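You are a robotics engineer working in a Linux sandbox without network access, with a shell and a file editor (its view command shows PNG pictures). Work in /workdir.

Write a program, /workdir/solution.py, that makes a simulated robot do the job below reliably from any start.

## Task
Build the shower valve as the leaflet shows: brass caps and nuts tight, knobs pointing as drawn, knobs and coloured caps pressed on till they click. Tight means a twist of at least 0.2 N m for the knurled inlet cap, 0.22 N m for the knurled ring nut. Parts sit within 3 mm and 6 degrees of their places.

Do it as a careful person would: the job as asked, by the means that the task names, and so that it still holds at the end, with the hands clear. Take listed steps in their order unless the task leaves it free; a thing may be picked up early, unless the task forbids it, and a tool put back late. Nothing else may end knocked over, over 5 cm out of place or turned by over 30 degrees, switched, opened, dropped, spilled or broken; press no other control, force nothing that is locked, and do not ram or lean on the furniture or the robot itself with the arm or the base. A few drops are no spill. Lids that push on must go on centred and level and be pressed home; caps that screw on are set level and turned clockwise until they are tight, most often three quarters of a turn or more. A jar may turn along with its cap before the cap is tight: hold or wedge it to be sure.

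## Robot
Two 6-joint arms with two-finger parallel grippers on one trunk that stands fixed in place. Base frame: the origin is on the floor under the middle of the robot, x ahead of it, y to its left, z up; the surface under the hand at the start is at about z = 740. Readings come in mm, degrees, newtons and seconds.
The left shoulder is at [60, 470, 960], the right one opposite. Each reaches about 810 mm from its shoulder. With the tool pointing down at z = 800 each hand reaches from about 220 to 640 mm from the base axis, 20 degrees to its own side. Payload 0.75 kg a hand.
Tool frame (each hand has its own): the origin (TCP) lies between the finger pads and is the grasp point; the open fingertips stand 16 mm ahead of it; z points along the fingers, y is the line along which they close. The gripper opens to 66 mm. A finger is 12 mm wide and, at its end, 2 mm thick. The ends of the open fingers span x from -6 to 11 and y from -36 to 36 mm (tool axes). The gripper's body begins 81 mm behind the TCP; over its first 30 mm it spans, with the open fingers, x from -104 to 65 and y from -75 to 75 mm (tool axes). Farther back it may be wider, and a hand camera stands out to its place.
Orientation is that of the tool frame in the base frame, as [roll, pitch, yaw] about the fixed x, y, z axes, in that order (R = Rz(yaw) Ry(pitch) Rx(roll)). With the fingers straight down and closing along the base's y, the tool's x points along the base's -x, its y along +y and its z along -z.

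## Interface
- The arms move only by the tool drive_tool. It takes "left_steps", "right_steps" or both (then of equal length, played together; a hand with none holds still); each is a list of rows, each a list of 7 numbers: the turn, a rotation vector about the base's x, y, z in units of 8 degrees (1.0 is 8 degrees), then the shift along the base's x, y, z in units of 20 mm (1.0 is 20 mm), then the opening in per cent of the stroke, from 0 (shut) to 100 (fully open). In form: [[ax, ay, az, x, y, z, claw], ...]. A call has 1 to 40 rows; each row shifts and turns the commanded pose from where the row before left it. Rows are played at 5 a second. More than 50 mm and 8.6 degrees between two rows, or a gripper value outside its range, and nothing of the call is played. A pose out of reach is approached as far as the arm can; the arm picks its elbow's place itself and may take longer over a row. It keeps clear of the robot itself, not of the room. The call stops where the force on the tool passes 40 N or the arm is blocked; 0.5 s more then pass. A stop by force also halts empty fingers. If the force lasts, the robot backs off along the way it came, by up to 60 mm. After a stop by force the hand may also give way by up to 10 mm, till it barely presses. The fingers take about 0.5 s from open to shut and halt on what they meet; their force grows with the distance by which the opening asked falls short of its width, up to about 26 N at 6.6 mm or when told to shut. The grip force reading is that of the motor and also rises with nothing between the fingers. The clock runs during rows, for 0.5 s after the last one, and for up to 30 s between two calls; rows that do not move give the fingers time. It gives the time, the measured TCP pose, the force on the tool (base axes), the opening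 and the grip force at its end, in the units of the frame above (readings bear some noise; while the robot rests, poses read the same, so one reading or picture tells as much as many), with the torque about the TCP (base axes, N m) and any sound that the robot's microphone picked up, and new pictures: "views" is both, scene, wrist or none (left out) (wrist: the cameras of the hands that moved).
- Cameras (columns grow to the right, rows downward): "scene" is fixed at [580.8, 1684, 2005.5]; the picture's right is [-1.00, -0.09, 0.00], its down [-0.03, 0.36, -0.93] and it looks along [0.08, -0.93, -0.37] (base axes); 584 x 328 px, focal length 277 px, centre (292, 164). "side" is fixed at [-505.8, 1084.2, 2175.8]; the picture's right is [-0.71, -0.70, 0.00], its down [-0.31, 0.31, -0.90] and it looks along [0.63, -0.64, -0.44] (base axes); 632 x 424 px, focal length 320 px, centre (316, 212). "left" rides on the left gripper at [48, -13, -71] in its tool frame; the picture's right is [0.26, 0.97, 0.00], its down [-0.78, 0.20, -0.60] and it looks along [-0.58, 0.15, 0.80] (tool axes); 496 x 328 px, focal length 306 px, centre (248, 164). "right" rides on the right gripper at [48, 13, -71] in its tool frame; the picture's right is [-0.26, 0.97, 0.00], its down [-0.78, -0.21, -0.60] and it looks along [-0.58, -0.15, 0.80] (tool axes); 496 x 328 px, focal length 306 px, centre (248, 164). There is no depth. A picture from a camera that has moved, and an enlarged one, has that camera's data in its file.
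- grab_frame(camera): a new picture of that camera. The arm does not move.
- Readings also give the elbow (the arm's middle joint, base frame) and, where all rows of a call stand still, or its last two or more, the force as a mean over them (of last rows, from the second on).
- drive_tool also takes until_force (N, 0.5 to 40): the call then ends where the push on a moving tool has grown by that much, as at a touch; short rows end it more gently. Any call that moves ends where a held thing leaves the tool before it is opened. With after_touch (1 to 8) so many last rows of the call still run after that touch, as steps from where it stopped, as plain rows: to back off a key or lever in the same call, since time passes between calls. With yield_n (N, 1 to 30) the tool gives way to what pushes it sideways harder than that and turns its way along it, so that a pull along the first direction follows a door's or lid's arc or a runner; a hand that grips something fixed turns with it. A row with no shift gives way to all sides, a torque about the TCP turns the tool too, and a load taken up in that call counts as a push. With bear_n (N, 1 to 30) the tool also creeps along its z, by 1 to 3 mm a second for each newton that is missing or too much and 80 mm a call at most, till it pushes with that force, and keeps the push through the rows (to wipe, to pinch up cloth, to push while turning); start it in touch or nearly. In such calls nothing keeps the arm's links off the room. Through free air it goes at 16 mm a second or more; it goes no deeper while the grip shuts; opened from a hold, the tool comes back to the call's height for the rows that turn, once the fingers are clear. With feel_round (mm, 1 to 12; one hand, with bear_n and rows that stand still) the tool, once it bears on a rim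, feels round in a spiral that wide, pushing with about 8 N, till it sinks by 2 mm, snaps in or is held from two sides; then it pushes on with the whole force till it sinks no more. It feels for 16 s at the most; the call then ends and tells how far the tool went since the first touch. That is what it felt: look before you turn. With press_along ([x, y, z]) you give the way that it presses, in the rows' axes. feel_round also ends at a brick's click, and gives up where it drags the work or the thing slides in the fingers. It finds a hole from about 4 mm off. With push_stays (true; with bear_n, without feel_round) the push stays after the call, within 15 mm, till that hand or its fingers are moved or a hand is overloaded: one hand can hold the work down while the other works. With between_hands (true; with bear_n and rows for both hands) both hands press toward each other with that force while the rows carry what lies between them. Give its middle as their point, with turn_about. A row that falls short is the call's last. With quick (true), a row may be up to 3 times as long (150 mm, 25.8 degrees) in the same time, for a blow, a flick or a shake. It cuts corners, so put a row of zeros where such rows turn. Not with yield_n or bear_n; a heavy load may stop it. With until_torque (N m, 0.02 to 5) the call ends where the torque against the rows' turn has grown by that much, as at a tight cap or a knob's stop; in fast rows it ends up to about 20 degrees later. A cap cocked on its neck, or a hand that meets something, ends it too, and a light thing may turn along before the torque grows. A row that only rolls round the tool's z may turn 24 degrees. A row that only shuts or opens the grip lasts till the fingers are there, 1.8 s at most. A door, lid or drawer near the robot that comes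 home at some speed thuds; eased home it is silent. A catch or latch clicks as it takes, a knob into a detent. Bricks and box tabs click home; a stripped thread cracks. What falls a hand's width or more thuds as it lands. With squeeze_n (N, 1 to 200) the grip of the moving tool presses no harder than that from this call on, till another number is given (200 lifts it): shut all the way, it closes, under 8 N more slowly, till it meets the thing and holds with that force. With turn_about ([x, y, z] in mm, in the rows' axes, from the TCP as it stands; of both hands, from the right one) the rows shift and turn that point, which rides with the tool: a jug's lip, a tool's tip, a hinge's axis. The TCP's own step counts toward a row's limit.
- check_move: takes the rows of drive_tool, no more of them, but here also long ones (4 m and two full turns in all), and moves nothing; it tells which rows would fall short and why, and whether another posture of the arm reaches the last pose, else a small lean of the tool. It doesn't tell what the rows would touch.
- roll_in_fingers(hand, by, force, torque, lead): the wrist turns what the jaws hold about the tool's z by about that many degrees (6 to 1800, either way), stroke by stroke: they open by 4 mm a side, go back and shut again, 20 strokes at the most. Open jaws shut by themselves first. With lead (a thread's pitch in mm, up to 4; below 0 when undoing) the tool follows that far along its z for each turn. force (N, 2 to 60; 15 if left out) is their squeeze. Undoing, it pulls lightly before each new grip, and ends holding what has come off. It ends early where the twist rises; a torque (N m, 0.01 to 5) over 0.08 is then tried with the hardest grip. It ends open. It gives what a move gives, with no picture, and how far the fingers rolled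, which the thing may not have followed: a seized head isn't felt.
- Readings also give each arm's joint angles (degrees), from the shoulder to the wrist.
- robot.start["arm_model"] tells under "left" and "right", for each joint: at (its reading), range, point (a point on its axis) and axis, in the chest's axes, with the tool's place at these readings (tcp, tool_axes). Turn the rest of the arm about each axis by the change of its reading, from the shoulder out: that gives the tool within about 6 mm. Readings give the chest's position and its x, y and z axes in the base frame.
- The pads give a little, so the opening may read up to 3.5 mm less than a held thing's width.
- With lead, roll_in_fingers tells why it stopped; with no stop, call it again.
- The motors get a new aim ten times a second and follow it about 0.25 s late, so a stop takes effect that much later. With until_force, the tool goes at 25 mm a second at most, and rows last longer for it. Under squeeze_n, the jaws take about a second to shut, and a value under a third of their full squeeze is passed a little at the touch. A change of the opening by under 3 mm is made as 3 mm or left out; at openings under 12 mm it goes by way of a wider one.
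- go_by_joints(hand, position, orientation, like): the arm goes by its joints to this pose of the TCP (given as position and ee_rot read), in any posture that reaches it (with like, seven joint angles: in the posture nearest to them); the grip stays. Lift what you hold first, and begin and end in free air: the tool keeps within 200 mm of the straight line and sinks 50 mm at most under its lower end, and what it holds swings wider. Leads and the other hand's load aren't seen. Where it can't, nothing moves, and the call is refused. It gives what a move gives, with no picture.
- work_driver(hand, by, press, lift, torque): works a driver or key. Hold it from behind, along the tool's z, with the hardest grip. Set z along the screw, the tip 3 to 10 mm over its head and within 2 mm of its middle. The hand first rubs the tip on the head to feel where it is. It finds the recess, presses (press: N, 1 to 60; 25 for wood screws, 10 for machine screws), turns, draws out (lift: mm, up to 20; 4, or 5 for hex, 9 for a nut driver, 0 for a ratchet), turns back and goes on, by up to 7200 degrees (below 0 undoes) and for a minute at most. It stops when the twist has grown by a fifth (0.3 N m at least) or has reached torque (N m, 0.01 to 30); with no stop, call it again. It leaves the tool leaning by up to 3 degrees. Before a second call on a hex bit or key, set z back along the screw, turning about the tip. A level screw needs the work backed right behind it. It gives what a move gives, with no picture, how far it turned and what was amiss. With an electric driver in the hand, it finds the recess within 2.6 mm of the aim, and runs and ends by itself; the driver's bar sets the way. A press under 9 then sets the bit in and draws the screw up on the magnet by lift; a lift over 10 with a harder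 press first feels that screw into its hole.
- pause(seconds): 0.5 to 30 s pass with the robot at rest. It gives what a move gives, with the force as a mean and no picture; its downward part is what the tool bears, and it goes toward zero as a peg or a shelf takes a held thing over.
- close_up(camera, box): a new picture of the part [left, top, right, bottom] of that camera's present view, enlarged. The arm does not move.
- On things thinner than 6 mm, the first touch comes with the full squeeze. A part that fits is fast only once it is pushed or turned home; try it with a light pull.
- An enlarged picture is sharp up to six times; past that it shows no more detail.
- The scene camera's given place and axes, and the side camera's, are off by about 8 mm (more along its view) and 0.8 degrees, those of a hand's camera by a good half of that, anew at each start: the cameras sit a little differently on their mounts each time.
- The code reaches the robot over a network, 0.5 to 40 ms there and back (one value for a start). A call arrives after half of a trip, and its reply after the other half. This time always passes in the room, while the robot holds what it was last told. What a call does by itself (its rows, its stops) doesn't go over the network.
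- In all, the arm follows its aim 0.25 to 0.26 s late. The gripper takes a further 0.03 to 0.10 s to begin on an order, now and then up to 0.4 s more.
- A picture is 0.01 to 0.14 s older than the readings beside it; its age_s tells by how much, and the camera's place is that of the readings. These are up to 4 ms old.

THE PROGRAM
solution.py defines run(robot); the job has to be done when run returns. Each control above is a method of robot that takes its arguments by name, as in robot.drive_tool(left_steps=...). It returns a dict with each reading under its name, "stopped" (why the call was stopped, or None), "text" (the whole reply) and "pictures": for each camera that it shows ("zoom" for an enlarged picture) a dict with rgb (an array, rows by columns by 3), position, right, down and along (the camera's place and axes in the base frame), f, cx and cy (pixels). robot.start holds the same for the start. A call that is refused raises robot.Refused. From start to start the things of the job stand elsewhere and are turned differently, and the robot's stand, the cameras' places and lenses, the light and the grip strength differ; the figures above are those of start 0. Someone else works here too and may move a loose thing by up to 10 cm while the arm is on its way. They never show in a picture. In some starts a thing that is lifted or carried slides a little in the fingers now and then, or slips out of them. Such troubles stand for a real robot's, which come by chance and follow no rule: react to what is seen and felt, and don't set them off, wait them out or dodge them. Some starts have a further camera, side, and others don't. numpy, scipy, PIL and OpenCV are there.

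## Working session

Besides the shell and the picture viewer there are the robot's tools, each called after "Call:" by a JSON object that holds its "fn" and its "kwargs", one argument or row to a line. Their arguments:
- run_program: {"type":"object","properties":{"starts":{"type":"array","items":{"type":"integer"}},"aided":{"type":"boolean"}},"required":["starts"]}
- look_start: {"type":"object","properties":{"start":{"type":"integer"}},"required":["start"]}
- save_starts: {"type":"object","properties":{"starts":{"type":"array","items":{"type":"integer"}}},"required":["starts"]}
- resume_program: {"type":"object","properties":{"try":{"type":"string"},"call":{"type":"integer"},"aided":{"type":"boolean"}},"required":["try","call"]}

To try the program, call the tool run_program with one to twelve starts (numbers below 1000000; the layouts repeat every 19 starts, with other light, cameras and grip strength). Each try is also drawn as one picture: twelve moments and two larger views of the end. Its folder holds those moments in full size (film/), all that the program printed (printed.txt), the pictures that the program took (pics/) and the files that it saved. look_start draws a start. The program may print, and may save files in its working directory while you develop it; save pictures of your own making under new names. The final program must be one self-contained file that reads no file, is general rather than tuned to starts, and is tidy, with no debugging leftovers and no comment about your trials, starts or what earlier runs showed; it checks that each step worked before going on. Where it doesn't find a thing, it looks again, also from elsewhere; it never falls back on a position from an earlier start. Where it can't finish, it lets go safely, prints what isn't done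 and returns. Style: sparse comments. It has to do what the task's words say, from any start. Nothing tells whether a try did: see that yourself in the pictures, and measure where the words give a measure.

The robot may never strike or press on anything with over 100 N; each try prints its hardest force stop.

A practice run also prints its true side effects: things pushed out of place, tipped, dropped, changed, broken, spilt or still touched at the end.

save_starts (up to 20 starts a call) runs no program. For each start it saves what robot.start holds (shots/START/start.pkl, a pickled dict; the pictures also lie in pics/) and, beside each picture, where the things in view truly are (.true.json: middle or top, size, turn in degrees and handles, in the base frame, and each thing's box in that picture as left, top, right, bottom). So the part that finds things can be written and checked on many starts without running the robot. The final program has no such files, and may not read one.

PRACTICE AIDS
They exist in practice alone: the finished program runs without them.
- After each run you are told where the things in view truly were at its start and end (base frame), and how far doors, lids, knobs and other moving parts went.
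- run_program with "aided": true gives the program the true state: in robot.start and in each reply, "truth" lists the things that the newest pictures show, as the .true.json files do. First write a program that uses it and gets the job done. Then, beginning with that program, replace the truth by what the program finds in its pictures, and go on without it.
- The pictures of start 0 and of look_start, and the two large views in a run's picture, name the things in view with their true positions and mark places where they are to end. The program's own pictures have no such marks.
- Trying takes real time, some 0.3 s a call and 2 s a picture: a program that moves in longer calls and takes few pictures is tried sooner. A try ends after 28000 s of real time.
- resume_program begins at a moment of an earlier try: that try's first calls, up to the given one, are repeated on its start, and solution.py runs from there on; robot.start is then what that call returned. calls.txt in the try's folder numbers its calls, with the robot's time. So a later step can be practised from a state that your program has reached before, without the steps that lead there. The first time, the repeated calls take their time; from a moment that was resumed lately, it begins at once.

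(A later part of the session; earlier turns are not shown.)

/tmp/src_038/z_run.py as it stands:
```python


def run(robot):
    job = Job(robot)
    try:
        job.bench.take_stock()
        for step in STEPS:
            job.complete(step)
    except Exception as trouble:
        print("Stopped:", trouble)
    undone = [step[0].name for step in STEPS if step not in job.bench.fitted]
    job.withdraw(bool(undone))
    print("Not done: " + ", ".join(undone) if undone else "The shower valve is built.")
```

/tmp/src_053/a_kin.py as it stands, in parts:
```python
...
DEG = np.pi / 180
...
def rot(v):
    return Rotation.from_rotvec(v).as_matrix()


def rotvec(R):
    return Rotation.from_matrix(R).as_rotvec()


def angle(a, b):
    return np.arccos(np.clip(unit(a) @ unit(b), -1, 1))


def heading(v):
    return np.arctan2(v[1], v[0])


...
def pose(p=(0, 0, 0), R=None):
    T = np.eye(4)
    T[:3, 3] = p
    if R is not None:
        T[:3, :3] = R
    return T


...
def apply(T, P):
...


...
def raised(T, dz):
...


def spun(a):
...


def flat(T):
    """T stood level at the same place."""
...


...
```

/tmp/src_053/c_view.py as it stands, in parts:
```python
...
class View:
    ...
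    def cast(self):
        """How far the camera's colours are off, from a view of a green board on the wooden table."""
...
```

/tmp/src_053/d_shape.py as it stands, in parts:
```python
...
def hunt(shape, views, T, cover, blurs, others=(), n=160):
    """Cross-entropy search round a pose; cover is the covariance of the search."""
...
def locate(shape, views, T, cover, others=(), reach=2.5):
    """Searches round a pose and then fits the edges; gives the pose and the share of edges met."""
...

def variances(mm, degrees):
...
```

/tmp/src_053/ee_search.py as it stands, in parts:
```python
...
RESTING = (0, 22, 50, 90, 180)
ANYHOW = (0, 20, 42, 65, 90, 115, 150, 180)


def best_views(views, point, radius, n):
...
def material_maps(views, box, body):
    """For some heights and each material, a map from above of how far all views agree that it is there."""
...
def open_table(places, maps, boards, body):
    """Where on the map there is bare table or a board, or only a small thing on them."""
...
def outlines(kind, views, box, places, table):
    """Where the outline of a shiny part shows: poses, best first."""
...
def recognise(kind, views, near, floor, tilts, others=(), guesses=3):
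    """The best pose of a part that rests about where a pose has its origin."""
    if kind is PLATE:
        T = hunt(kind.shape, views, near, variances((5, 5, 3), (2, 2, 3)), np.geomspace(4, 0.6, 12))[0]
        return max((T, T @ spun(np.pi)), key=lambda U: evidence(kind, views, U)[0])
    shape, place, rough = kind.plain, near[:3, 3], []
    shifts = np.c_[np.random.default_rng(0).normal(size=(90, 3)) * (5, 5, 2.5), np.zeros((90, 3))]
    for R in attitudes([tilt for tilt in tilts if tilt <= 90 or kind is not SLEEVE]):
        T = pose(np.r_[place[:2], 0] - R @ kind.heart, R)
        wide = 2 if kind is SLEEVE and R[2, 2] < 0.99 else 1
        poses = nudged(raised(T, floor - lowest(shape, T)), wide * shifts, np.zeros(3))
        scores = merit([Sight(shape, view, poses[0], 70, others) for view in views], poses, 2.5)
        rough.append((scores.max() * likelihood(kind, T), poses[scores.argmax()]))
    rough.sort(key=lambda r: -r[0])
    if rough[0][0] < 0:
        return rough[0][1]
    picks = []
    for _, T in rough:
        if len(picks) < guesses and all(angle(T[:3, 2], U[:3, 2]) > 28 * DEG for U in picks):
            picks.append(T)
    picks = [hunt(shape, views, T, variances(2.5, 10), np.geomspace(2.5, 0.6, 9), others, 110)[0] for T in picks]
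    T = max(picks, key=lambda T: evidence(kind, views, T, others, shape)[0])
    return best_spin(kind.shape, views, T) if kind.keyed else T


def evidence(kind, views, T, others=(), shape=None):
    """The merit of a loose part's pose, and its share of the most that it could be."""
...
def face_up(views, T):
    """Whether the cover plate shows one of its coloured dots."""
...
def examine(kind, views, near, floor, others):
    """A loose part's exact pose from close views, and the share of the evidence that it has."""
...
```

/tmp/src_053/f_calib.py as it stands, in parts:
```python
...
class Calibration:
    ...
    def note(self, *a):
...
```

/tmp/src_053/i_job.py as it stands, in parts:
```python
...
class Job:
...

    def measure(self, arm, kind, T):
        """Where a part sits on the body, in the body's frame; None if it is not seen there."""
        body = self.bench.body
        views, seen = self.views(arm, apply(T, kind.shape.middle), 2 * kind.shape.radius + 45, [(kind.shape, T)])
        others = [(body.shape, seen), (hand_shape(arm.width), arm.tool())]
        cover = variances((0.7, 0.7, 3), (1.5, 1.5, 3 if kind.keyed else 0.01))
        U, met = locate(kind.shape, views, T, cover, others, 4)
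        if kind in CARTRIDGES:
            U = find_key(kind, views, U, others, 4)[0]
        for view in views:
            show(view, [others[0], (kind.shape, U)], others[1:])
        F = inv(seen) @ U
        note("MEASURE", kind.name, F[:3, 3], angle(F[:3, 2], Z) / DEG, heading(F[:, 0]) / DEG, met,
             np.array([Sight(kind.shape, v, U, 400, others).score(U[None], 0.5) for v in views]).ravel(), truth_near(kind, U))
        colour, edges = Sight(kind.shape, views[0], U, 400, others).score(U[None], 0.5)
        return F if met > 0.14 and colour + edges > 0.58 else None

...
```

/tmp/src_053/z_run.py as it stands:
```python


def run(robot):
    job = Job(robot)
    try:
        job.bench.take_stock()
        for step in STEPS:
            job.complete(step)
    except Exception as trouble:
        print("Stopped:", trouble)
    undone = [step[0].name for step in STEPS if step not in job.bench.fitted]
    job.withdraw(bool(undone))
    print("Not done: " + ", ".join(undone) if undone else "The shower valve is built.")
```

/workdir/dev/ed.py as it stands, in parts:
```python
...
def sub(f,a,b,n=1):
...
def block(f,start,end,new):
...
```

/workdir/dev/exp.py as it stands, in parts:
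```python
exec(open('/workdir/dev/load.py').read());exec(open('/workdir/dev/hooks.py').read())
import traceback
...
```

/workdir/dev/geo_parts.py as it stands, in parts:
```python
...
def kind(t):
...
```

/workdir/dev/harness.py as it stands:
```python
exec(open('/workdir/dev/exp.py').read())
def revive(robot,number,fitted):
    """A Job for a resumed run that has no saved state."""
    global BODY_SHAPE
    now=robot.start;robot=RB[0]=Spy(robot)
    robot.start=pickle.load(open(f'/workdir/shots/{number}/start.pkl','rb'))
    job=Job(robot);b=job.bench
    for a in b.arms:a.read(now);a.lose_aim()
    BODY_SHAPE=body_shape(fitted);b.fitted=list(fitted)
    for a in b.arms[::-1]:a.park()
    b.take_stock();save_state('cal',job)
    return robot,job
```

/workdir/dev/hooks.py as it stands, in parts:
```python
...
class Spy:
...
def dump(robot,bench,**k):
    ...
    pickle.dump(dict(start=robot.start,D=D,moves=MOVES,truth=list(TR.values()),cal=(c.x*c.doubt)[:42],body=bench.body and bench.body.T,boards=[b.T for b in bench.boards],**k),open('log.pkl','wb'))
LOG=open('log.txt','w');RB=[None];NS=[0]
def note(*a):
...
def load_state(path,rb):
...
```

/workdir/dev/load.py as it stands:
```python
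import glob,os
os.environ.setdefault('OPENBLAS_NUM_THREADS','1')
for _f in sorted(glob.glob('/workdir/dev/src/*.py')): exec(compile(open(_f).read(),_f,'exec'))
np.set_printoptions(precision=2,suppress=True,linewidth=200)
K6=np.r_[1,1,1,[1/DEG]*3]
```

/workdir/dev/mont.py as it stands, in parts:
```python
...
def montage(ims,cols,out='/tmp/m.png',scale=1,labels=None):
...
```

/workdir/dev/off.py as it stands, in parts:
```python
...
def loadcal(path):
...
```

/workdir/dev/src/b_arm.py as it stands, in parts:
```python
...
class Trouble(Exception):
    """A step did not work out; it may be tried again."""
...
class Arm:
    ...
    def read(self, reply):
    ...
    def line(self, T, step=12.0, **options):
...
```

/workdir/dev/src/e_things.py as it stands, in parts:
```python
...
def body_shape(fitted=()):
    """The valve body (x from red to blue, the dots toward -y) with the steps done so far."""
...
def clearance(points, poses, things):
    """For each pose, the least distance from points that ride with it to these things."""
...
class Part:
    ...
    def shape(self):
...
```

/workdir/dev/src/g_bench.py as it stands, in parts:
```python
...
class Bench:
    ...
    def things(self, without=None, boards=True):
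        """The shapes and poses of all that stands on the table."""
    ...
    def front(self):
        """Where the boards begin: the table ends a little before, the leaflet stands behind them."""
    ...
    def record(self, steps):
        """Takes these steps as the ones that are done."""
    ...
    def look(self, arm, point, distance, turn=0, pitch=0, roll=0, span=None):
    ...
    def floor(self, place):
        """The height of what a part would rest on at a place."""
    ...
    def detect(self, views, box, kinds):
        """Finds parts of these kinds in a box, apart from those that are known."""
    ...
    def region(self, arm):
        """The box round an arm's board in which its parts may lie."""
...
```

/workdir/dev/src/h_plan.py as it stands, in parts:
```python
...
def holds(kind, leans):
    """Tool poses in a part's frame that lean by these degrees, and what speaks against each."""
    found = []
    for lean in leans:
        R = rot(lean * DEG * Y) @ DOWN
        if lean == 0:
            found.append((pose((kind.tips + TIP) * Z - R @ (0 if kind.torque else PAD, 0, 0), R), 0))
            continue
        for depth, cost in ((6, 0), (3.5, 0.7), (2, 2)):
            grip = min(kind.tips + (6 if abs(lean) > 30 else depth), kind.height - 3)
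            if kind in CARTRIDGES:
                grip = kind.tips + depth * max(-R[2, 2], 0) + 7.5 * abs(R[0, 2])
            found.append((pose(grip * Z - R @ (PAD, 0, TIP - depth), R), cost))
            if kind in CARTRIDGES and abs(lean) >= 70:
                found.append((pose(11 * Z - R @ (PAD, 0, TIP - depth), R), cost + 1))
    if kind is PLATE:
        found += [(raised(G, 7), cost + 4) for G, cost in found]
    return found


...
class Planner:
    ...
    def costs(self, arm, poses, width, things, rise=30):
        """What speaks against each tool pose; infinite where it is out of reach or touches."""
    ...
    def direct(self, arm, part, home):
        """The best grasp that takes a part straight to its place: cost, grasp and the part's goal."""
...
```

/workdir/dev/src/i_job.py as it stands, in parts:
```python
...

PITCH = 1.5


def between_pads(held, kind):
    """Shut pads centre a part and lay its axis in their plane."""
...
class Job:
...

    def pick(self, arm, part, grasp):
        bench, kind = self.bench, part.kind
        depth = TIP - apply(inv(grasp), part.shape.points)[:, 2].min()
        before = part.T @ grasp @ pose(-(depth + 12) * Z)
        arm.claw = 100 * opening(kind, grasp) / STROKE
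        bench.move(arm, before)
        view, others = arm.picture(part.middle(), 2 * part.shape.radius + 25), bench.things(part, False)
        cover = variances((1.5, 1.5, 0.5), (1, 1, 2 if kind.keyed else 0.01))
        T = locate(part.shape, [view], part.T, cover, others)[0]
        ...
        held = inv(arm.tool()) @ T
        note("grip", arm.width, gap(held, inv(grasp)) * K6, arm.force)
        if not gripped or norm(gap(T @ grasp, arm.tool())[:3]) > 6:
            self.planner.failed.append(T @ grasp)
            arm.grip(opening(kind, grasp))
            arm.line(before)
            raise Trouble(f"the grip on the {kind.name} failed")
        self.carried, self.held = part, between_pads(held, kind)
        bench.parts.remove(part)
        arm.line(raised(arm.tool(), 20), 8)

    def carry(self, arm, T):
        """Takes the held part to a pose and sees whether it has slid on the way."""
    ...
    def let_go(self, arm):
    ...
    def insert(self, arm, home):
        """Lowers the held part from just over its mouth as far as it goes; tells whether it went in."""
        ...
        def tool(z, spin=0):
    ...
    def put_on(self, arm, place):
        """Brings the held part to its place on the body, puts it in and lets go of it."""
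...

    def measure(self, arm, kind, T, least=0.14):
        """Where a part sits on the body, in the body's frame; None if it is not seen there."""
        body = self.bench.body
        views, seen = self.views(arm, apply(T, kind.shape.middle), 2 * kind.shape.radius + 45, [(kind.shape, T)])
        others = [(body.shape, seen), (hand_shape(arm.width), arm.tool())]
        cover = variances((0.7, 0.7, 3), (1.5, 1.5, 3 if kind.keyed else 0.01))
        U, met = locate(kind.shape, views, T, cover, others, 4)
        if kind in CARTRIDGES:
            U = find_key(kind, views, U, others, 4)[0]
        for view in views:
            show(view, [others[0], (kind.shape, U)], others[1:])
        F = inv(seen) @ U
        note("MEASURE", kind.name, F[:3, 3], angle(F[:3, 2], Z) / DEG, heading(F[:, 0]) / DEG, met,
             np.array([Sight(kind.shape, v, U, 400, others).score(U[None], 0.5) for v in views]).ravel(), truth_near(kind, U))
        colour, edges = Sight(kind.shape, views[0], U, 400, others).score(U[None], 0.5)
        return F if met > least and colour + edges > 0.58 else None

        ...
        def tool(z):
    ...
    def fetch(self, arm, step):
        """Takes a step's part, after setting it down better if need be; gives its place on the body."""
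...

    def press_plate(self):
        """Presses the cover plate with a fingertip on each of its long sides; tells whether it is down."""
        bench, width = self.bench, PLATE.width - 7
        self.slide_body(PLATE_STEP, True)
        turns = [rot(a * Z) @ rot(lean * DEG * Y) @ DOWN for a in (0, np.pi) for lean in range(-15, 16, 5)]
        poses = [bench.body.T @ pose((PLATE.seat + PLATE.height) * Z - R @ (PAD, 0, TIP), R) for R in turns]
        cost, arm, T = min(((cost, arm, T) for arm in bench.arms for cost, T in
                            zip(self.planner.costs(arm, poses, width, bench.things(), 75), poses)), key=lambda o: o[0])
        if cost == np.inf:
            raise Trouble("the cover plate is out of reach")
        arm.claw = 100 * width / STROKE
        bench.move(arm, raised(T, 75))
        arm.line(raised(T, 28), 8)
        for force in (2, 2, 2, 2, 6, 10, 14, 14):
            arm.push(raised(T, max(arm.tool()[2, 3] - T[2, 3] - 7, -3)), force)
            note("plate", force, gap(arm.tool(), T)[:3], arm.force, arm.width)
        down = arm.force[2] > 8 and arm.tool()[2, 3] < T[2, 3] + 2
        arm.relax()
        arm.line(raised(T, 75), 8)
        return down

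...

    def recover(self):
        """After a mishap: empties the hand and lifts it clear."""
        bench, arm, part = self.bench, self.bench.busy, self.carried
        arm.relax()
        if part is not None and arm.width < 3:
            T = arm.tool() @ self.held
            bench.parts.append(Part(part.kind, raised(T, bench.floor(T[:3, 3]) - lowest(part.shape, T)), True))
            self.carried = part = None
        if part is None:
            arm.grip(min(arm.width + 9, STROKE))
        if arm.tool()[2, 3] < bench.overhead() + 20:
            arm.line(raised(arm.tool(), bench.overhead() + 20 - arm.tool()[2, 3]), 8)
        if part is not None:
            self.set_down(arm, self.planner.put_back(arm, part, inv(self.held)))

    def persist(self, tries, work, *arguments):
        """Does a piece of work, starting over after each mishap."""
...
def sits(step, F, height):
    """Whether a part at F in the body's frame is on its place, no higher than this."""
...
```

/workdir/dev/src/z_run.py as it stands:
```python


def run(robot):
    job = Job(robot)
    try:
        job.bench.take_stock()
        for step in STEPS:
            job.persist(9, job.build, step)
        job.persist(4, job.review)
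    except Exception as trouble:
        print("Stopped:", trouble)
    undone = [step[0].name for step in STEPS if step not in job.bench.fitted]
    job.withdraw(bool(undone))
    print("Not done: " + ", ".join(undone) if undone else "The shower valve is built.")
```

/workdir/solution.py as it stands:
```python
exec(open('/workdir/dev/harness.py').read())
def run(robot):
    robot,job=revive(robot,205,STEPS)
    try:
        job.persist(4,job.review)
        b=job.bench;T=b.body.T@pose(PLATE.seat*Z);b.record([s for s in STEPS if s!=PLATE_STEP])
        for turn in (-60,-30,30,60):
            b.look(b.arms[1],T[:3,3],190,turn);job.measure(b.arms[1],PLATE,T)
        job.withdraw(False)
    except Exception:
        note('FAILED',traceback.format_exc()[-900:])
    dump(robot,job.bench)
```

```bash
cd /workdir/dev; export OPENBLAS_NUM_THREADS=1; cat > t_tilt.py <<'E'
exec(open('/workdir/dev/off.py').read())
R,arms,V=loadcal('/workdir/runs/062_start205/log.pkl')
for a in arms:a.cast=next(v for v in V if v.arm is a).cast()
B=R['body'];sh=body_shape([s for s in STEPS if s!=PLATE_STEP]);others=[(sh,B)]
ims=[]
for i in (33,36,39,42,45):
    vs=[V[i],V[i+1]];out=[]
    for t in (-15,-10,-5,0,5,10,15):
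        T=B@pose((0,0,48.1+69*abs(np.tan(t*DEG))),rot(t*DEG*Y))
        U,met=locate(PLATE.shape,vs,T,variances((1,1,3),(2,2,1)),others,3)
        F=inv(B)@U;out.append((round(met,2),F[:3,3].round(1).tolist(),(rotvec(F[:3,:3])/DEG).round(1).tolist(),U))
    print([o[0] for o in out],max(out,key=lambda o:o[0])[:3])
    U=max(out,key=lambda o:o[0])[3]
    if i in(33,39):ims+=[cv2.resize(v.rgb,None,fx=1.5,fy=1.5,interpolation=cv2.INTER_CUBIC) for v in vs]
montage(ims,2,scale=1)
E
python t_tilt.py
```

```text
[np.float64(0.12), np.float64(0.16), np.float64(0.16), np.float64(0.2), np.float64(0.27), np.float64(0.39), np.float64(0.41)] (np.float64(0.41), [-1.1, -0.9, 66.3], [-2.7, 13.3, 1.5])
[np.float64(0.14), np.float64(0.12), np.float64(0.15), np.float64(0.14), np.float64(0.27), np.float64(0.45), np.float64(0.44)] (np.float64(0.45), [-1.0, -0.3, 65.5], [-2.6, 13.0, 1.3])
[np.float64(0.12), np.float64(0.14), np.float64(0.16), np.float64(0.15), np.float64(0.36), np.float64(0.45), np.float64(0.44)] (np.float64(0.45), [-0.9, -0.6, 65.8], [-2.8, 13.0, 1.4])
[np.float64(0.14), np.float64(0.2), np.float64(0.18), np.float64(0.23), np.float64(0.29), np.float64(0.41), np.float64(0.44)] (np.float64(0.44), [-1.3, -0.1, 65.4], [-2.4, 12.8, 1.0])
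[np.float64(0.25), np.float64(0.19), np.float64(0.2), np.float64(0.24), np.float64(0.35), np.float64(0.45), np.float64(0.42)] (np.float64(0.45), [-2.7, -0.2, 65.7], [-2.9, 12.9, 1.2])
```

View /tmp/m.png

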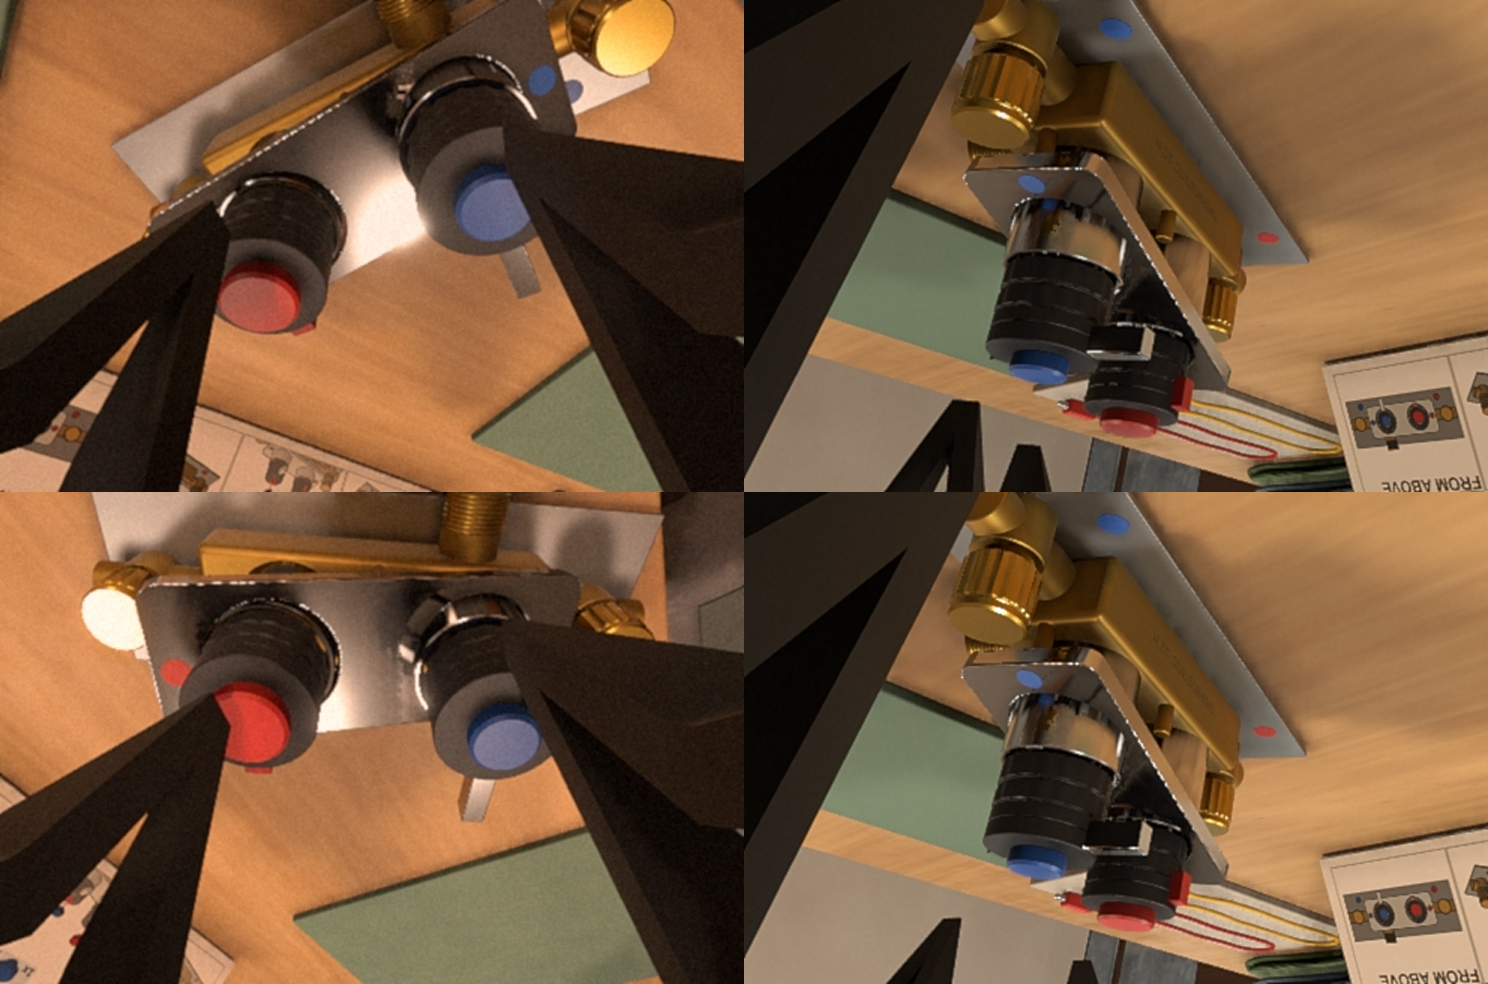

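```bash
cd /workdir/dev; python - <<'E'
exec(open('/workdir/dev/ed.py').read())
sub('i_job.py','def measure(self, arm, kind, T, least=0.14):','def measure(self, arm, kind, T):')
sub('i_job.py','return F if met > least and','return F if met > 0.14 and')
sub('i_job.py','''        U, met = locate(kind.shape, views, T, cover, others, 4)
''','''        fits = [locate(kind.shape, views, T @ off, cover, others, 4) for off in PERCHES[:None if kind is PLATE else 1]]
        U, met = max(fits, key=lambda fit: fit[1])
        note("fits", np.array([fit[1] for fit in fits])) if kind is PLATE else None
''')
sub('i_job.py','''PITCH = 1.5
''','''PITCH = 1.5
# The cover plate lies on its pins, or hangs on the sleeves with one end or both.
PERCHES = [pose(rise * Z, rot(tilt * DEG * Y)) for rise, tilt in ((0, 0), (9, 7), (9, -7), (17, 13), (17, -13), (31, 0))]
''')
sub('i_job.py','def pick(self, arm, part, grasp):','def pick(self, arm, part, grasp, lift=20):')
sub('i_job.py','''        bench.parts.remove(part)
        arm.line(raised(arm.tool(), 20), 8)''','''        bench.parts.remove(part)
        arm.line(raised(arm.tool(), lift), 8)''')
block('i_job.py','    def press_plate(self):','    def recover(self):','''    def reseat(self, arm, T):
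        """Takes the cover plate where it hangs under the knobs, levels it and lowers it again."""
        bench, part = self.bench, Part(PLATE, T)
        bench.parts = [part]
        _, grasp, home = self.planner.direct(arm, part, bench.body.T @ pose(PLATE.seat * Z))
        if grasp is None:
            raise Trouble("no way was found to grasp the cover plate")
        self.pick(arm, part, grasp, 2)
        try:
            self.insert(arm, home)
        finally:
            self.let_go(arm)

    def review(self):
        """Nothing holds the cover plate down: sees that it still lies on its pins."""
        bench, arm = self.bench, self.bench.arms[1]
        bench.record([step for step in STEPS if step != PLATE_STEP])
        for turn in (0, -35, 35, 0):
            T = bench.body.T @ pose(PLATE.seat * Z)
            bench.look(arm, T[:3, 3], 190, turn)
            F = self.measure(arm, PLATE, T)
            if F is not None and sits(PLATE_STEP, F, PLATE.seat + 1.8):
                return bench.record(STEPS)
            if F is not None and F[2, 3] > PLATE.seat + 1.8:
                self.reseat(arm, bench.body.T @ F)
        raise Trouble("the cover plate is not down")

''')
E
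sed -i 's/job.persist(4, job.review)/job.persist(3, job.review)/' src/z_run.py
```

```text
(no output)
```

Call:
{"fn": "resume_program", "kwargs": {
  "try": "053_start205",
  "call": 1243
}}

```text
start 205: the program ran to its end; ended at 1804 s after 113 calls; force stops 0; side effects: none; picture: runs/064_start205/film.png
truly, at the start (base frame, mm): shower valve body middle [497.0, -20.0, 770.0], turned -108.0 degrees; check valve insert middle [429.0, 349.0, 760.0], turned -68.0 degrees; chrome sleeve middle [461.0, -222.0, 768.0], turned 163.0 degrees; check valve insert middle [289.0, 380.0, 760.0], turned -124.0 degrees; chrome sleeve middle [441.0, -415.0, 770.0], turned -141.0 degrees; thermostat cartridge middle [320.0, 166.0, 780.0], turned 46.0 degrees; flow cartridge middle [522.0, 191.0, 780.0], turned -31.0 degrees; stop ring middle [553.0, 263.0, 753.0], turned 133.0 degrees; cover plate middle [522.0, -358.0, 760.0], turned -90.0 degrees; knurled inlet cap middle [384.0, 187.0, 760.0], turned 83.0 degrees; knurled inlet cap middle [349.0, 256.0, 760.0], turned -2.0 degrees; knurled ring nut middle [419.0, 403.0, 753.0], turned -139.0 degrees; knurled ring nut middle [442.0, 249.0, 756.0], turned 120.0 degrees; temperature knob middle [393.0, -226.0, 763.0], turned -12.0 degrees; lever knob middle [343.0, -357.0, 764.0], turned -90.0 degrees; index cap middle [408.0, -326.0, 755.0], turned 78.0 degrees
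truly, at the end (base frame, mm): shower valve body middle [380.0, -85.0, 770.0], turned 151.0 degrees; chrome sleeve middle [350.0, -63.0, 797.0], turned -179.0 degrees; chrome sleeve middle [417.0, -99.0, 797.0], turned -104.0 degrees; thermostat cartridge middle [415.0, -99.0, 807.0], turned 151.0 degrees; flow cartridge middle [349.0, -63.0, 807.0], turned 151.0 degrees; cover plate middle [384.0, -81.0, 792.0], turned 151.0 degrees; knurled inlet cap middle [293.0, -32.0, 782.0], turned 18.0 degrees; knurled inlet cap middle [472.0, -130.0, 782.0], turned -158.0 degrees; temperature knob middle [417.0, -97.0, 837.0], turned 151.0 degrees; lever knob middle [354.0, -54.0, 837.0], turned 151.0 degrees; index cap middle [415.0, -99.0, 853.0], turned 102.0 degrees; index cap middle [349.0, -63.0, 853.0], turned -28.0 degrees; valve trim board middle [432.0, -358.0, 748.0], turned -90.0 degrees; valve parts board middle [424.0, 268.0, 744.0], turned -87.0 degrees; red plug middle [624.0, -451.0, 754.0], turned -90.0 degrees; red plug middle [624.0, -493.0, 754.0], turned -90.0 degrees
```

```bash
cd /workdir/dev; d=$(ls -d ../runs/06*_start205 | tail -1); cat $d/printed.txt; grep -v " show \| body " $d/log.txt | cut -c1-190 | tail -30
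```

```text
[67 t1740] STATE cal call 67
[72 t1750] fits [0.2  0.52 0.2  0.51 0.13 0.18]
[72 t1750] MEASURE cover plate [-0.67 -0.   65.27] 13.2 0.93 0.52 [0.59 0.59 0.3  0.7 ] []
[74 t1756] pre cover plate [-0.07  0.46 -0.3   0.4   0.43 -0.35] 0.34
[80 t1762] touch 59.5 4.2
[81 t1763] grip 58.9 [ 0.74  0.23 -0.39  0.58 -0.14  0.33] [-0.1 -0.6  2.4]
[88 t1774] insert 50.18 [ 0.7  2.  82.8]F-1/4  [-1.   0.1 82. ]F-0/3  [-1.  -1.9 81.2]F8/3 W [-0.6  1.7 74.3]F1/2 p2 [-1.3 -0.8 61.4]F0/2 p2 [-0.9 -0.6 50.2]F-1/1 
[95 t1781] fits [0.5  0.24 0.51 0.21 0.14 0.08]
[95 t1781] MEASURE cover plate [-1.41 -0.56 47.98] 0.4 -0.32 0.51 [ 0.54  0.62 -0.12  0.7 ] []
[99 t1785] fits [0.48 0.28 0.29 0.14 0.2  0.11]
[99 t1785] MEASURE cover plate [-1.38 -0.85 48.05] 0.04 -0.23 0.48 [ 0.56  0.59 -0.13  0.69] []
[103 t1788] fits [0.51 0.34 0.48 0.21 0.17 0.11]
[103 t1788] MEASURE cover plate [-1.6  -0.56 47.93] 0.03 -0.3 0.51 [ 0.63  0.64 -0.12  0.7 ] []
[107 t1792] fits [0.51 0.26 0.43 0.2  0.13 0.1 ]
[107 t1792] MEASURE cover plate [-0.98 -1.13 48.28] 0.19 -0.24 0.51 [ 0.61  0.47 -0.15  0.66] []
[111 t1796] fits [0.56 0.49 0.31 0.27 0.22 0.23]
[111 t1796] MEASURE cover plate [-0.76 -0.8  47.92] 0.18 -0.4 0.56 [ 0.33  0.47 -0.16  0.64] []
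```

```bash
cd /workdir/dev; cat > t_moved.py <<'E'
exec(open('/workdir/dev/exp.py').read())
def run(robot):
    robot=RB[0]=Spy(robot);job=load_state('/workdir/runs/036_start117/state_s10.pkl',robot);b=job.bench;arm=b.arms[1]
    rng=np.random.default_rng(1)
    try:
        job.fetch(arm,PLATE_STEP)
        for trial in range(5):
            part=job.carried;old=part.T.copy();things=b.things(None,False);lifted=[(s,raised(T,30)) for s,T in things]
            for k in range(3000):
                a=rng.uniform(0,6.28);r=rng.uniform(25,100)
                goal=pose(old[:3,3]+(r*np.cos(a),r*np.sin(a),0),rot(rng.uniform(-25,25)*DEG*Z)@flat(old)[:3,:3])
                goal[2,3]=756
                ends=apply(goal,np.array([(x,y,0) for x in(-78,78) for y in(-30,30)]))
                on=sum(b.floor(p)>TABLE for p in ends)
                if (on==4)==(trial%2==0) and ends[:,0].max()<b.front()+300 and ends[:,0].min()>b.front()-5 and clearance(PLATE.shape.points[::9]+30*Z,goal[None],lifted)[0]>14 and job.planner.costs(arm,[goal@inv(job.held)],66,b.things())[0]<6:break
            note('TRIAL',trial,k,on,goal[:3,3],heading(goal[:,0])/DEG)
            job.carry(arm,raised(goal,20));arm.line(raised(goal,-2)@inv(job.held),4,touching=True);job.let_go(arm)
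            part.T=old;b.parts.append(part)
            job.persist(4,job.fetch,arm,PLATE_STEP)
        place=pose(PLATE.seat*Z)
        job.measure(arm,PLATE,job.put_on(arm,place))
    except Exception:
        note('FAILED',traceback.format_exc()[-900:])
    dump(robot,b)
E
cp t_moved.py ../solution.py; grep "STATE s10" ../runs/036_start117/log.txt
```

```text
[814 t1162] STATE s10 call 814
```

Call:
{"fn": "resume_program", "kwargs": {
  "try": "036_start117",
  "call": 814,
  "aided": true
}}

```text
start 117: the program ran to its end; ended at 2230 s after 530 calls; force stops 0; side effects: none; picture: runs/065_start117/film.png
truly, at the start (base frame, mm): shower valve body middle [480.0, 37.0, 770.0], turned -82.0 degrees; check valve insert middle [593.0, 301.0, 760.0], turned 95.0 degrees; chrome sleeve middle [415.0, -397.0, 770.0], turned -163.0 degrees; check valve insert middle [476.0, 372.0, 760.0], turned 26.0 degrees; chrome sleeve middle [600.0, -171.0, 767.0], turned 7.0 degrees; thermostat cartridge middle [427.0, 355.0, 780.0], turned -95.0 degrees; flow cartridge middle [533.0, 292.0, 780.0], turned -101.0 degrees; cover plate middle [558.0, -302.0, 760.0], turned -95.0 degrees; knurled inlet cap middle [577.0, 231.0, 760.0], turned -166.0 degrees; knurled inlet cap middle [422.0, 203.0, 760.0], turned 145.0 degrees; knurled ring nut middle [395.0, 295.0, 756.0], turned 27.0 degrees; knurled ring nut middle [495.0, 453.0, 755.0], turned -101.0 degrees; temperature knob middle [476.0, -229.0, 764.0], turned -124.0 degrees; lever knob middle [362.0, -292.0, 764.0], turned -16.0 degrees; index cap middle [336.0, -174.0, 749.0], turned 107.0 degrees; valve parts board middle [480.0, 325.0, 744.0], turned -90.0 degrees
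truly, at the end (base frame, mm): shower valve body middle [417.0, -63.0, 770.0], turned -22.0 degrees; chrome sleeve middle [379.0, -52.0, 797.0], turned -125.0 degrees; chrome sleeve middle [451.0, -80.0, 797.0], turned 10.0 degrees; thermostat cartridge middle [380.0, -53.0, 807.0], turned -22.0 degrees; flow cartridge middle [450.0, -81.0, 807.0], turned -22.0 degrees; cover plate middle [592.0, -297.0, 756.0], turned -86.0 degrees; knurled ring nut middle [380.0, -53.0, 800.0], turned 83.0 degrees; knurled ring nut middle [450.0, -81.0, 800.0], turned -142.0 degrees; temperature knob middle [476.0, -229.0, 764.0], turned -124.0 degrees; lever knob middle [362.0, -291.0, 764.0], turned -16.0 degrees; index cap middle [360.0, -420.0, 749.0], turned -137.0 degrees; valve trim board middle [468.0, -294.0, 748.0], turned -95.0 degrees; valve parts board middle [480.0, 325.0, 744.0], turned -90.0 degrees; red plug middle [674.0, -443.0, 754.0], turned -90.0 degrees; red plug middle [674.0, -401.0, 754.0], turned -90.0 degrees; yellow plug middle [674.0, -359.0, 754.0], turned -90.0 degrees
Trying again: the cover plate was not found
Trying again: the cover plate was not found
Trying again: the cover plate was not found
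```

```bash
cd /workdir/dev; d=$(ls -d ../runs/06*_start117 | tail -1); grep -v " show \| body " $d/log.txt | cut -c1-190 | tail -70
```

```text
[855 t1222] inspect cover plate [ 544.39 -287.97  760.9 ] 0.01 0.01 []
[855 t1222] SEARCH cover plate 0
[869 t1246] inspect cover plate [ 530.55 -363.05  760.8 ] 0.01 0.61 [(537, -361, 760, -100.0, 0, 756.0)]
[869 t1246] plan cover plate 0.01 1.2 0.0
[871 t1251] pre cover plate [-0.44 -0.26  0.17 -0.06  0.08  0.09] 0.52
[878 t1259] touch 59.2 6.3
[879 t1260] grip 58.9 [ 0.48  4.    4.4  -0.8   0.29  0.03] [-6.4 -1.2 17.6]
[880 t1261] TRIAL 2 0 4 [ 545.97 -292.11  756.  ] -85.35
[882 t1263] held [ 0.04  0.07  1.14 -0.3  -0.23 -0.38] 0.62 58.9
[890 t1276] inspect cover plate [ 550.36 -356.43  760.96] 0.0 -0.08 []
[890 t1276] SEARCH cover plate 0
[904 t1300] inspect cover plate [ 547.64 -291.92  760.86] 0.01 0.61 [(554, -290, 760, -84.0, 0, 756.0)]
[904 t1300] plan cover plate 0.01 1.12 0.0
[906 t1304] pre cover plate [-0.08 -0.03  0.04  0.14  0.06  0.12] 0.52
[912 t1310] touch 59.5 5.0
[913 t1311] grip 58.9 [-0.08 -1.3   0.38  0.14 -0.04 -0.07] [ 0.5 -0.2 -0.6]
[914 t1313] TRIAL 3 0 2 [ 582.89 -300.27  756.  ] -85.2
[916 t1315] held [ 0.03  0.04 -0.9  -0.08 -0.35  0.05] 0.56 58.9
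[924 t1329] inspect cover plate [ 536.06 -300.94  766.41] 0.0 -0.35 []
[924 t1329] SEARCH cover plate 0
[934 t1343] SEARCH cover plate 1
[952 t1366] SEARCH cover plate 2
[970 t1406] SEARCH cover plate 3
[980 t1443] SEARCH cover plate 4
[991 t1466] SEARCH cover plate 5
[1001 t1487] SEARCH cover plate 6
[1020 t1514] SEARCH cover plate 7
[1020 t1514] TROUBLE Trouble('the cover plate was not found') 
[1024 t1541] follow [-0.65 -0.24  0.6  -0.08  0.09  0.17] 0.45
[1024 t1541] SEARCH cover plate 0
[1042 t1560] SEARCH cover plate 1
[1060 t1601] SEARCH cover plate 2
[1078 t1643] SEARCH cover plate 3
[1088 t1679] SEARCH cover plate 4
[1099 t1704] SEARCH cover plate 5
[1109 t1725] SEARCH cover plate 6
[1128 t1752] SEARCH cover plate 7
[1128 t1752] TROUBLE Trouble('the cover plate was not found') 
[1132 t1779] follow [ 0.06  0.3   0.39 -0.05  0.02 -0.04] 0.46
[1132 t1779] SEARCH cover plate 0
[1150 t1798] SEARCH cover plate 1
[1168 t1838] SEARCH cover plate 2
[1186 t1880] SEARCH cover plate 3
[1196 t1917] SEARCH cover plate 4
[1207 t1942] SEARCH cover plate 5
[1217 t1963] SEARCH cover plate 6
[1236 t1990] SEARCH cover plate 7
[1236 t1990] TROUBLE Trouble('the cover plate was not found') 
[1240 t2019] follow [ 0.01 -0.01  0.44 -0.08  0.02 -0.01] 0.45
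[1240 t2019] SEARCH cover plate 0
[1258 t2038] SEARCH cover plate 1
[1276 t2079] SEARCH cover plate 2
[1294 t2120] SEARCH cover plate 3
[1304 t2157] SEARCH cover plate 4
[1315 t2183] SEARCH cover plate 5
[1325 t2203] SEARCH cover plate 6
[1344 t2230] SEARCH cover plate 7
[1344 t2230] TROUBLE Trouble('the cover plate was not found') 
[1344 t2230] FAILED Traceback (most recent call last):
  File "solution.py", line 19, in run
    job.persist(4,job.fetch,arm,PLATE_STEP)
    ~~~~~~~~~~~^^^^^^^^^^^^^^^^^^^^^^^^^^^^
  File "/workdir/dev/src/i_job.py", line 459, in persist
    return work(*arguments)
  File "/workdir/dev/src/i_job.py", line 360, in fetch
    part = bench.find(arm, kind)
  File "/workdir/dev/src/g_bench.py", line 255, in find
    raise Trouble(f"the {kind.name} was not found")
<run_path>.Trouble: the cover plate was not found
```

```bash
cd /workdir/dev; cp /tmp/tidy_053.py ../solution.py; export OPENBLAS_NUM_THREADS=1
d=../runs/065_start117; grep -v " body " $d/log.txt | cut -c1-150 | head -48 | grep -v "held\|plan\|pre"; cat > t_see.py <<'E'
exec(open('/workdir/dev/off.py').read())
R=pickle.load(open('/workdir/runs/065_start117/log.pkl','rb'))
print(len(R['D']),[(i,round(d['t'])) for i,d in enumerate(R['D'])][:48])
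print([t for t in R['truth'] if 'plate' in t['name']][-1])
i0=[i for i,d in enumerate(R['D']) if d['t']>1325][0]
montage([cv2.imdecode(d['pic']['rgb'],1) for d in R['D'][i0:i0+16]],4,scale=0.75,labels=[str(i) for i in range(i0,i0+16)])
E
python t_see.py
```

```text
[818 t1168] inspect cover plate [ 551.16 -304.1   760.72] 0.02 0.62 [(558, -302, 760, -95.0, 0, 756.0)]
[818 t1168] show 0
[818 t1168] show 1
[820 t1173] show 2
[823 t1177] touch 59.5 6.7
[824 t1179] grip 58.9 [-0.53 -0.26 -1.71  0.14 -0.22 -0.01] [-2.6 -0.1  3.9]
[825 t1180] TRIAL 0 20 4 [ 547.1  -279.13  756.  ] -88.39
[827 t1182] show 3
[835 t1194] inspect cover plate [ 546.25 -277.25  758.44] 5.2 0.55 [(553, -275, 757, -89.0, 9, 748.0)]
[835 t1194] show 4
[835 t1194] show 5
[837 t1199] show 6
[843 t1205] touch 59.5 4.5
[844 t1206] grip 58.9 [-0.17 -1.71 -0.98  0.51 -0.24  0.06] [-0.9 -0.7  2.9]
[845 t1208] TRIAL 1 0 2 [ 530.22 -363.48  756.  ] -100.24
[847 t1210] show 7
[855 t1222] inspect cover plate [ 544.39 -287.97  760.9 ] 0.01 0.01 []
[855 t1222] show 8
[855 t1222] show 9
[855 t1222] SEARCH cover plate 0
[869 t1246] inspect cover plate [ 530.55 -363.05  760.8 ] 0.01 0.61 [(537, -361, 760, -100.0, 0, 756.0)]
[869 t1246] show 15
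[869 t1246] show 16
[871 t1251] show 17
[878 t1259] touch 59.2 6.3
[879 t1260] grip 58.9 [ 0.48  4.    4.4  -0.8   0.29  0.03] [-6.4 -1.2 17.6]
[880 t1261] TRIAL 2 0 4 [ 545.97 -292.11  756.  ] -85.35
[882 t1263] show 18
[890 t1276] inspect cover plate [ 550.36 -356.43  760.96] 0.0 -0.08 []
[890 t1276] show 19
[890 t1276] show 20
[890 t1276] SEARCH cover plate 0
[904 t1300] inspect cover plate [ 547.64 -291.92  760.86] 0.01 0.61 [(554, -290, 760, -84.0, 0, 756.0)]
[904 t1300] show 26
[904 t1300] show 27
[906 t1304] show 28
[912 t1310] touch 59.5 5.0
235 [(0, 1165), (1, 1168), (2, 1173), (3, 1182), (4, 1191), (5, 1194), (6, 1199), (7, 1210), (8, 1218), (9, 1222), (10, 1224), (11, 1226), (12, 1230), (13, 1232), (14, 1236), (15, 1243), (16, 1246), (17, 1251), (18, 1263), (19, 1272), (20, 1276), (21, 1278), (22, 1280), (23, 1283), (24, 1286), (25, 1290), (26, 1297), (27, 1300), (28, 1304), (29, 1315), (30, 1326), (31, 1329), (32, 1332), (33, 1334), (34, 1337), (35, 1340), (36, 1343), (37, 1351), (38, 1353), (39, 1355), (40, 1357), (41, 1358), (42, 1361), (43, 1363), (44, 1365), (45, 1366), (46, 1391), (47, 1392)]
{'name': 'cover plate', 'centre': [592.0, -297.0, 756.0], 'size': [156.0, 60.0, 8.0], 'yaw': -86.0, 'tilt': 17, 'foot_top_z': [740.0, 773.0]}
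```

View /tmp/m.png

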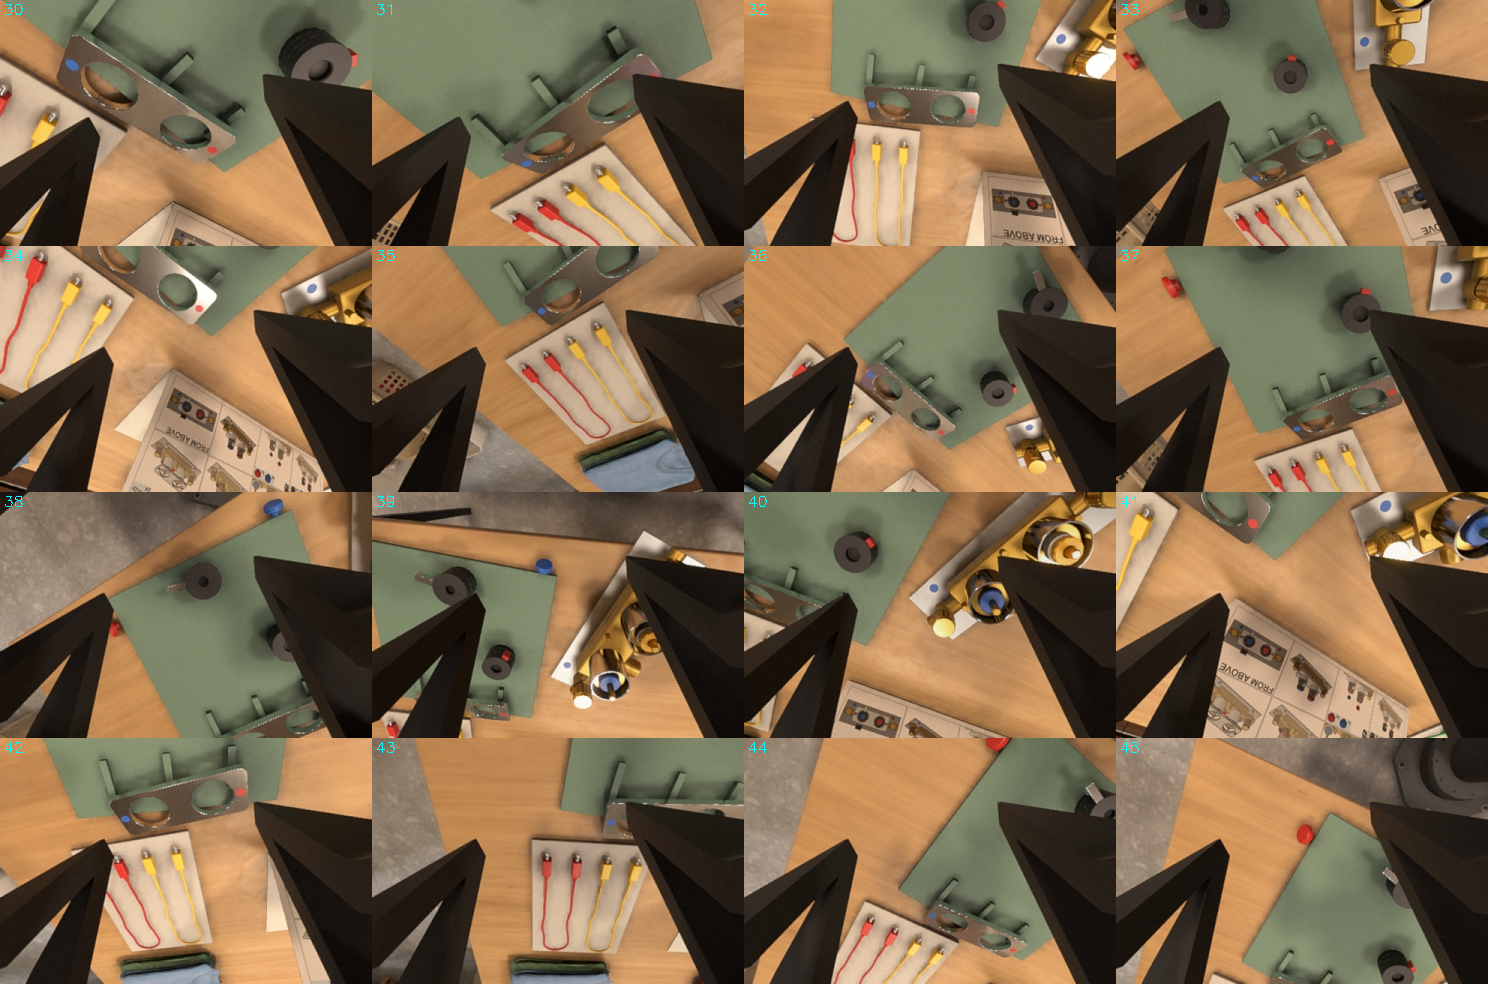

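```bash
cd /workdir/dev; export OPENBLAS_NUM_THREADS=1; python - <<'E'
exec(open('/workdir/dev/ed.py').read())
block('ee_search.py','''        T = hunt(kind.shape, views, near, variances((5, 5, 3)''','''    shape, place, rough''','''        starts = [near @ pose(R=rot(tilt * DEG * axis)) for tilt, axis in SLOPES]
        fits = [hunt(kind.shape, views, T, variances(5, 3), np.geomspace(4, 0.6, 12))[0] for T in starts]
        return max((T @ spun(a) for T in fits for a in (0, np.pi)), key=lambda U: evidence(kind, views, U)[0])
''')
sub('ee_search.py','''ANYHOW = (0, 20, 42, 65, 90, 115, 150, 180)
''','''ANYHOW = (0, 20, 42, 65, 90, 115, 150, 180)
SLOPES = ((0, X), (11, X), (-11, X), (22, X), (-22, X), (8, Y), (-8, Y))
''')
sub('h_plan.py','found += [(raised(G, 7), cost + 4) for G, cost in found]','found += [(raised(G, up), cost + up - 3) for G, cost in found for up in (7, 9)]')
E
grep -n "def pose" -A6 src/a_kin.py; cat > t_tilted.py <<'E'
exec(open('/workdir/dev/off.py').read())
exec(open('/workdir/dev/hooks.py').read().replace("LOG=open('log.txt','w')","LOG=None"))
R,arms,V=loadcal('/workdir/runs/065_start117/log.pkl')
class RR:start=R['start']
rb=RR();job=load_state('/workdir/runs/036_start117/state_s10.pkl',rb);b=job.bench
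for a,o in zip(arms,b.arms):a.cast=o.cast
b.parts=[p for p in b.parts if p.kind is not PLATE]
def tell(T):return apply(T,PLATE.shape.middle).round(1),round(angle(T[:3,2],Z)/DEG,1),round(heading(T[:,0])/DEG,1)
for name,vs,box in (('near',V[32:37],(380,720,-470,-130)),('board',V[37:46],b.region(b.arms[1]))):
    t=time.time()
    places,maps=material_maps(vs,box,b.body);table=open_table(places,maps,b.boards,b.body)
    print(name,[tell(T) for T in outlines(PLATE,vs,box,places,table)])
    found=b.detect(vs,box,[PLATE]);print([(tell(p.T),round(p.share,2)) for _,p in b.guesses],round(time.time()-t))
for i,c in ((4,(546,-277,758)),(15,(530,-363,760)),(26,(547,-292,760)),(30,(586,-299,757))):
    yaw={4:-89,15:-100,26:-84,30:-86}[i];t=time.time()
    T,sh=examine(PLATE,V[i:i+2],pose(np.array(c)-(0,0,4),rot(yaw*DEG*Z)),756,[]);print(i,tell(T),round(sh,2),face_up(V[i:i+2],T),round(time.time()-t))
part=Part(PLATE,T);b.parts.append(part)
c,G,goal=job.planner.direct(b.arms[1],part,b.body.T@pose(PLATE.seat*Z));print(c,G)
E
python t_tilted.py
```

```text
41:def pose(p=(0, 0, 0), R=None):
42-    T = np.eye(4)
43-    T[:3, 3] = p
44-    if R is not None:
45-        T[:3, :3] = R
46-    return T
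47-
near [(array([ 699. , -366. ,  759.1]), np.float64(0.0), np.float64(174.0)), (array([ 699. , -407. ,  759.1]), np.float64(0.0), np.float64(174.0)), (array([ 692. , -324. ,  759.1]), np.float64(0.0), np.float64(0.0))]
[((array([ 708. , -327.5,  749.6]), np.float64(5.5), np.float64(-0.2)), np.float64(0.15))] 12
board [(array([715.6, -65. , 759.1]), np.float64(0.0), np.float64(90.0)), (array([ 715.6, -106. ,  759.1]), np.float64(0.0), np.float64(96.0)), (array([715.6,  -2. , 759.1]), np.float64(0.0), np.float64(90.0))]
[((array([714.7, -68. , 740.9]), np.float64(24.0), np.float64(-89.8)), np.float64(0.23)), ((array([ 716.7, -107.3,  740.5]), np.float64(21.2), np.float64(-88.8)), np.float64(0.24)), ((array([713.7,  -3.2, 740.3]), np.float64(25.7), np.float64(90.9)), np.float64(0.24))] 17
4 (array([ 546.5, -277.2,  757.4]), np.float64(8.9), np.float64(-89.3)) 0.57 True 1
15 (array([ 530.5, -363.1,  760.8]), np.float64(0.0), np.float64(-100.7)) 0.61 True 1
26 (array([ 547.6, -291.9,  760.9]), np.float64(0.0), np.float64(-84.4)) 0.61 True 1
30 (array([ 586. , -299.2,  757.1]), np.float64(16.7), np.float64(-86.5)) 0.22 True 1
inf None
```

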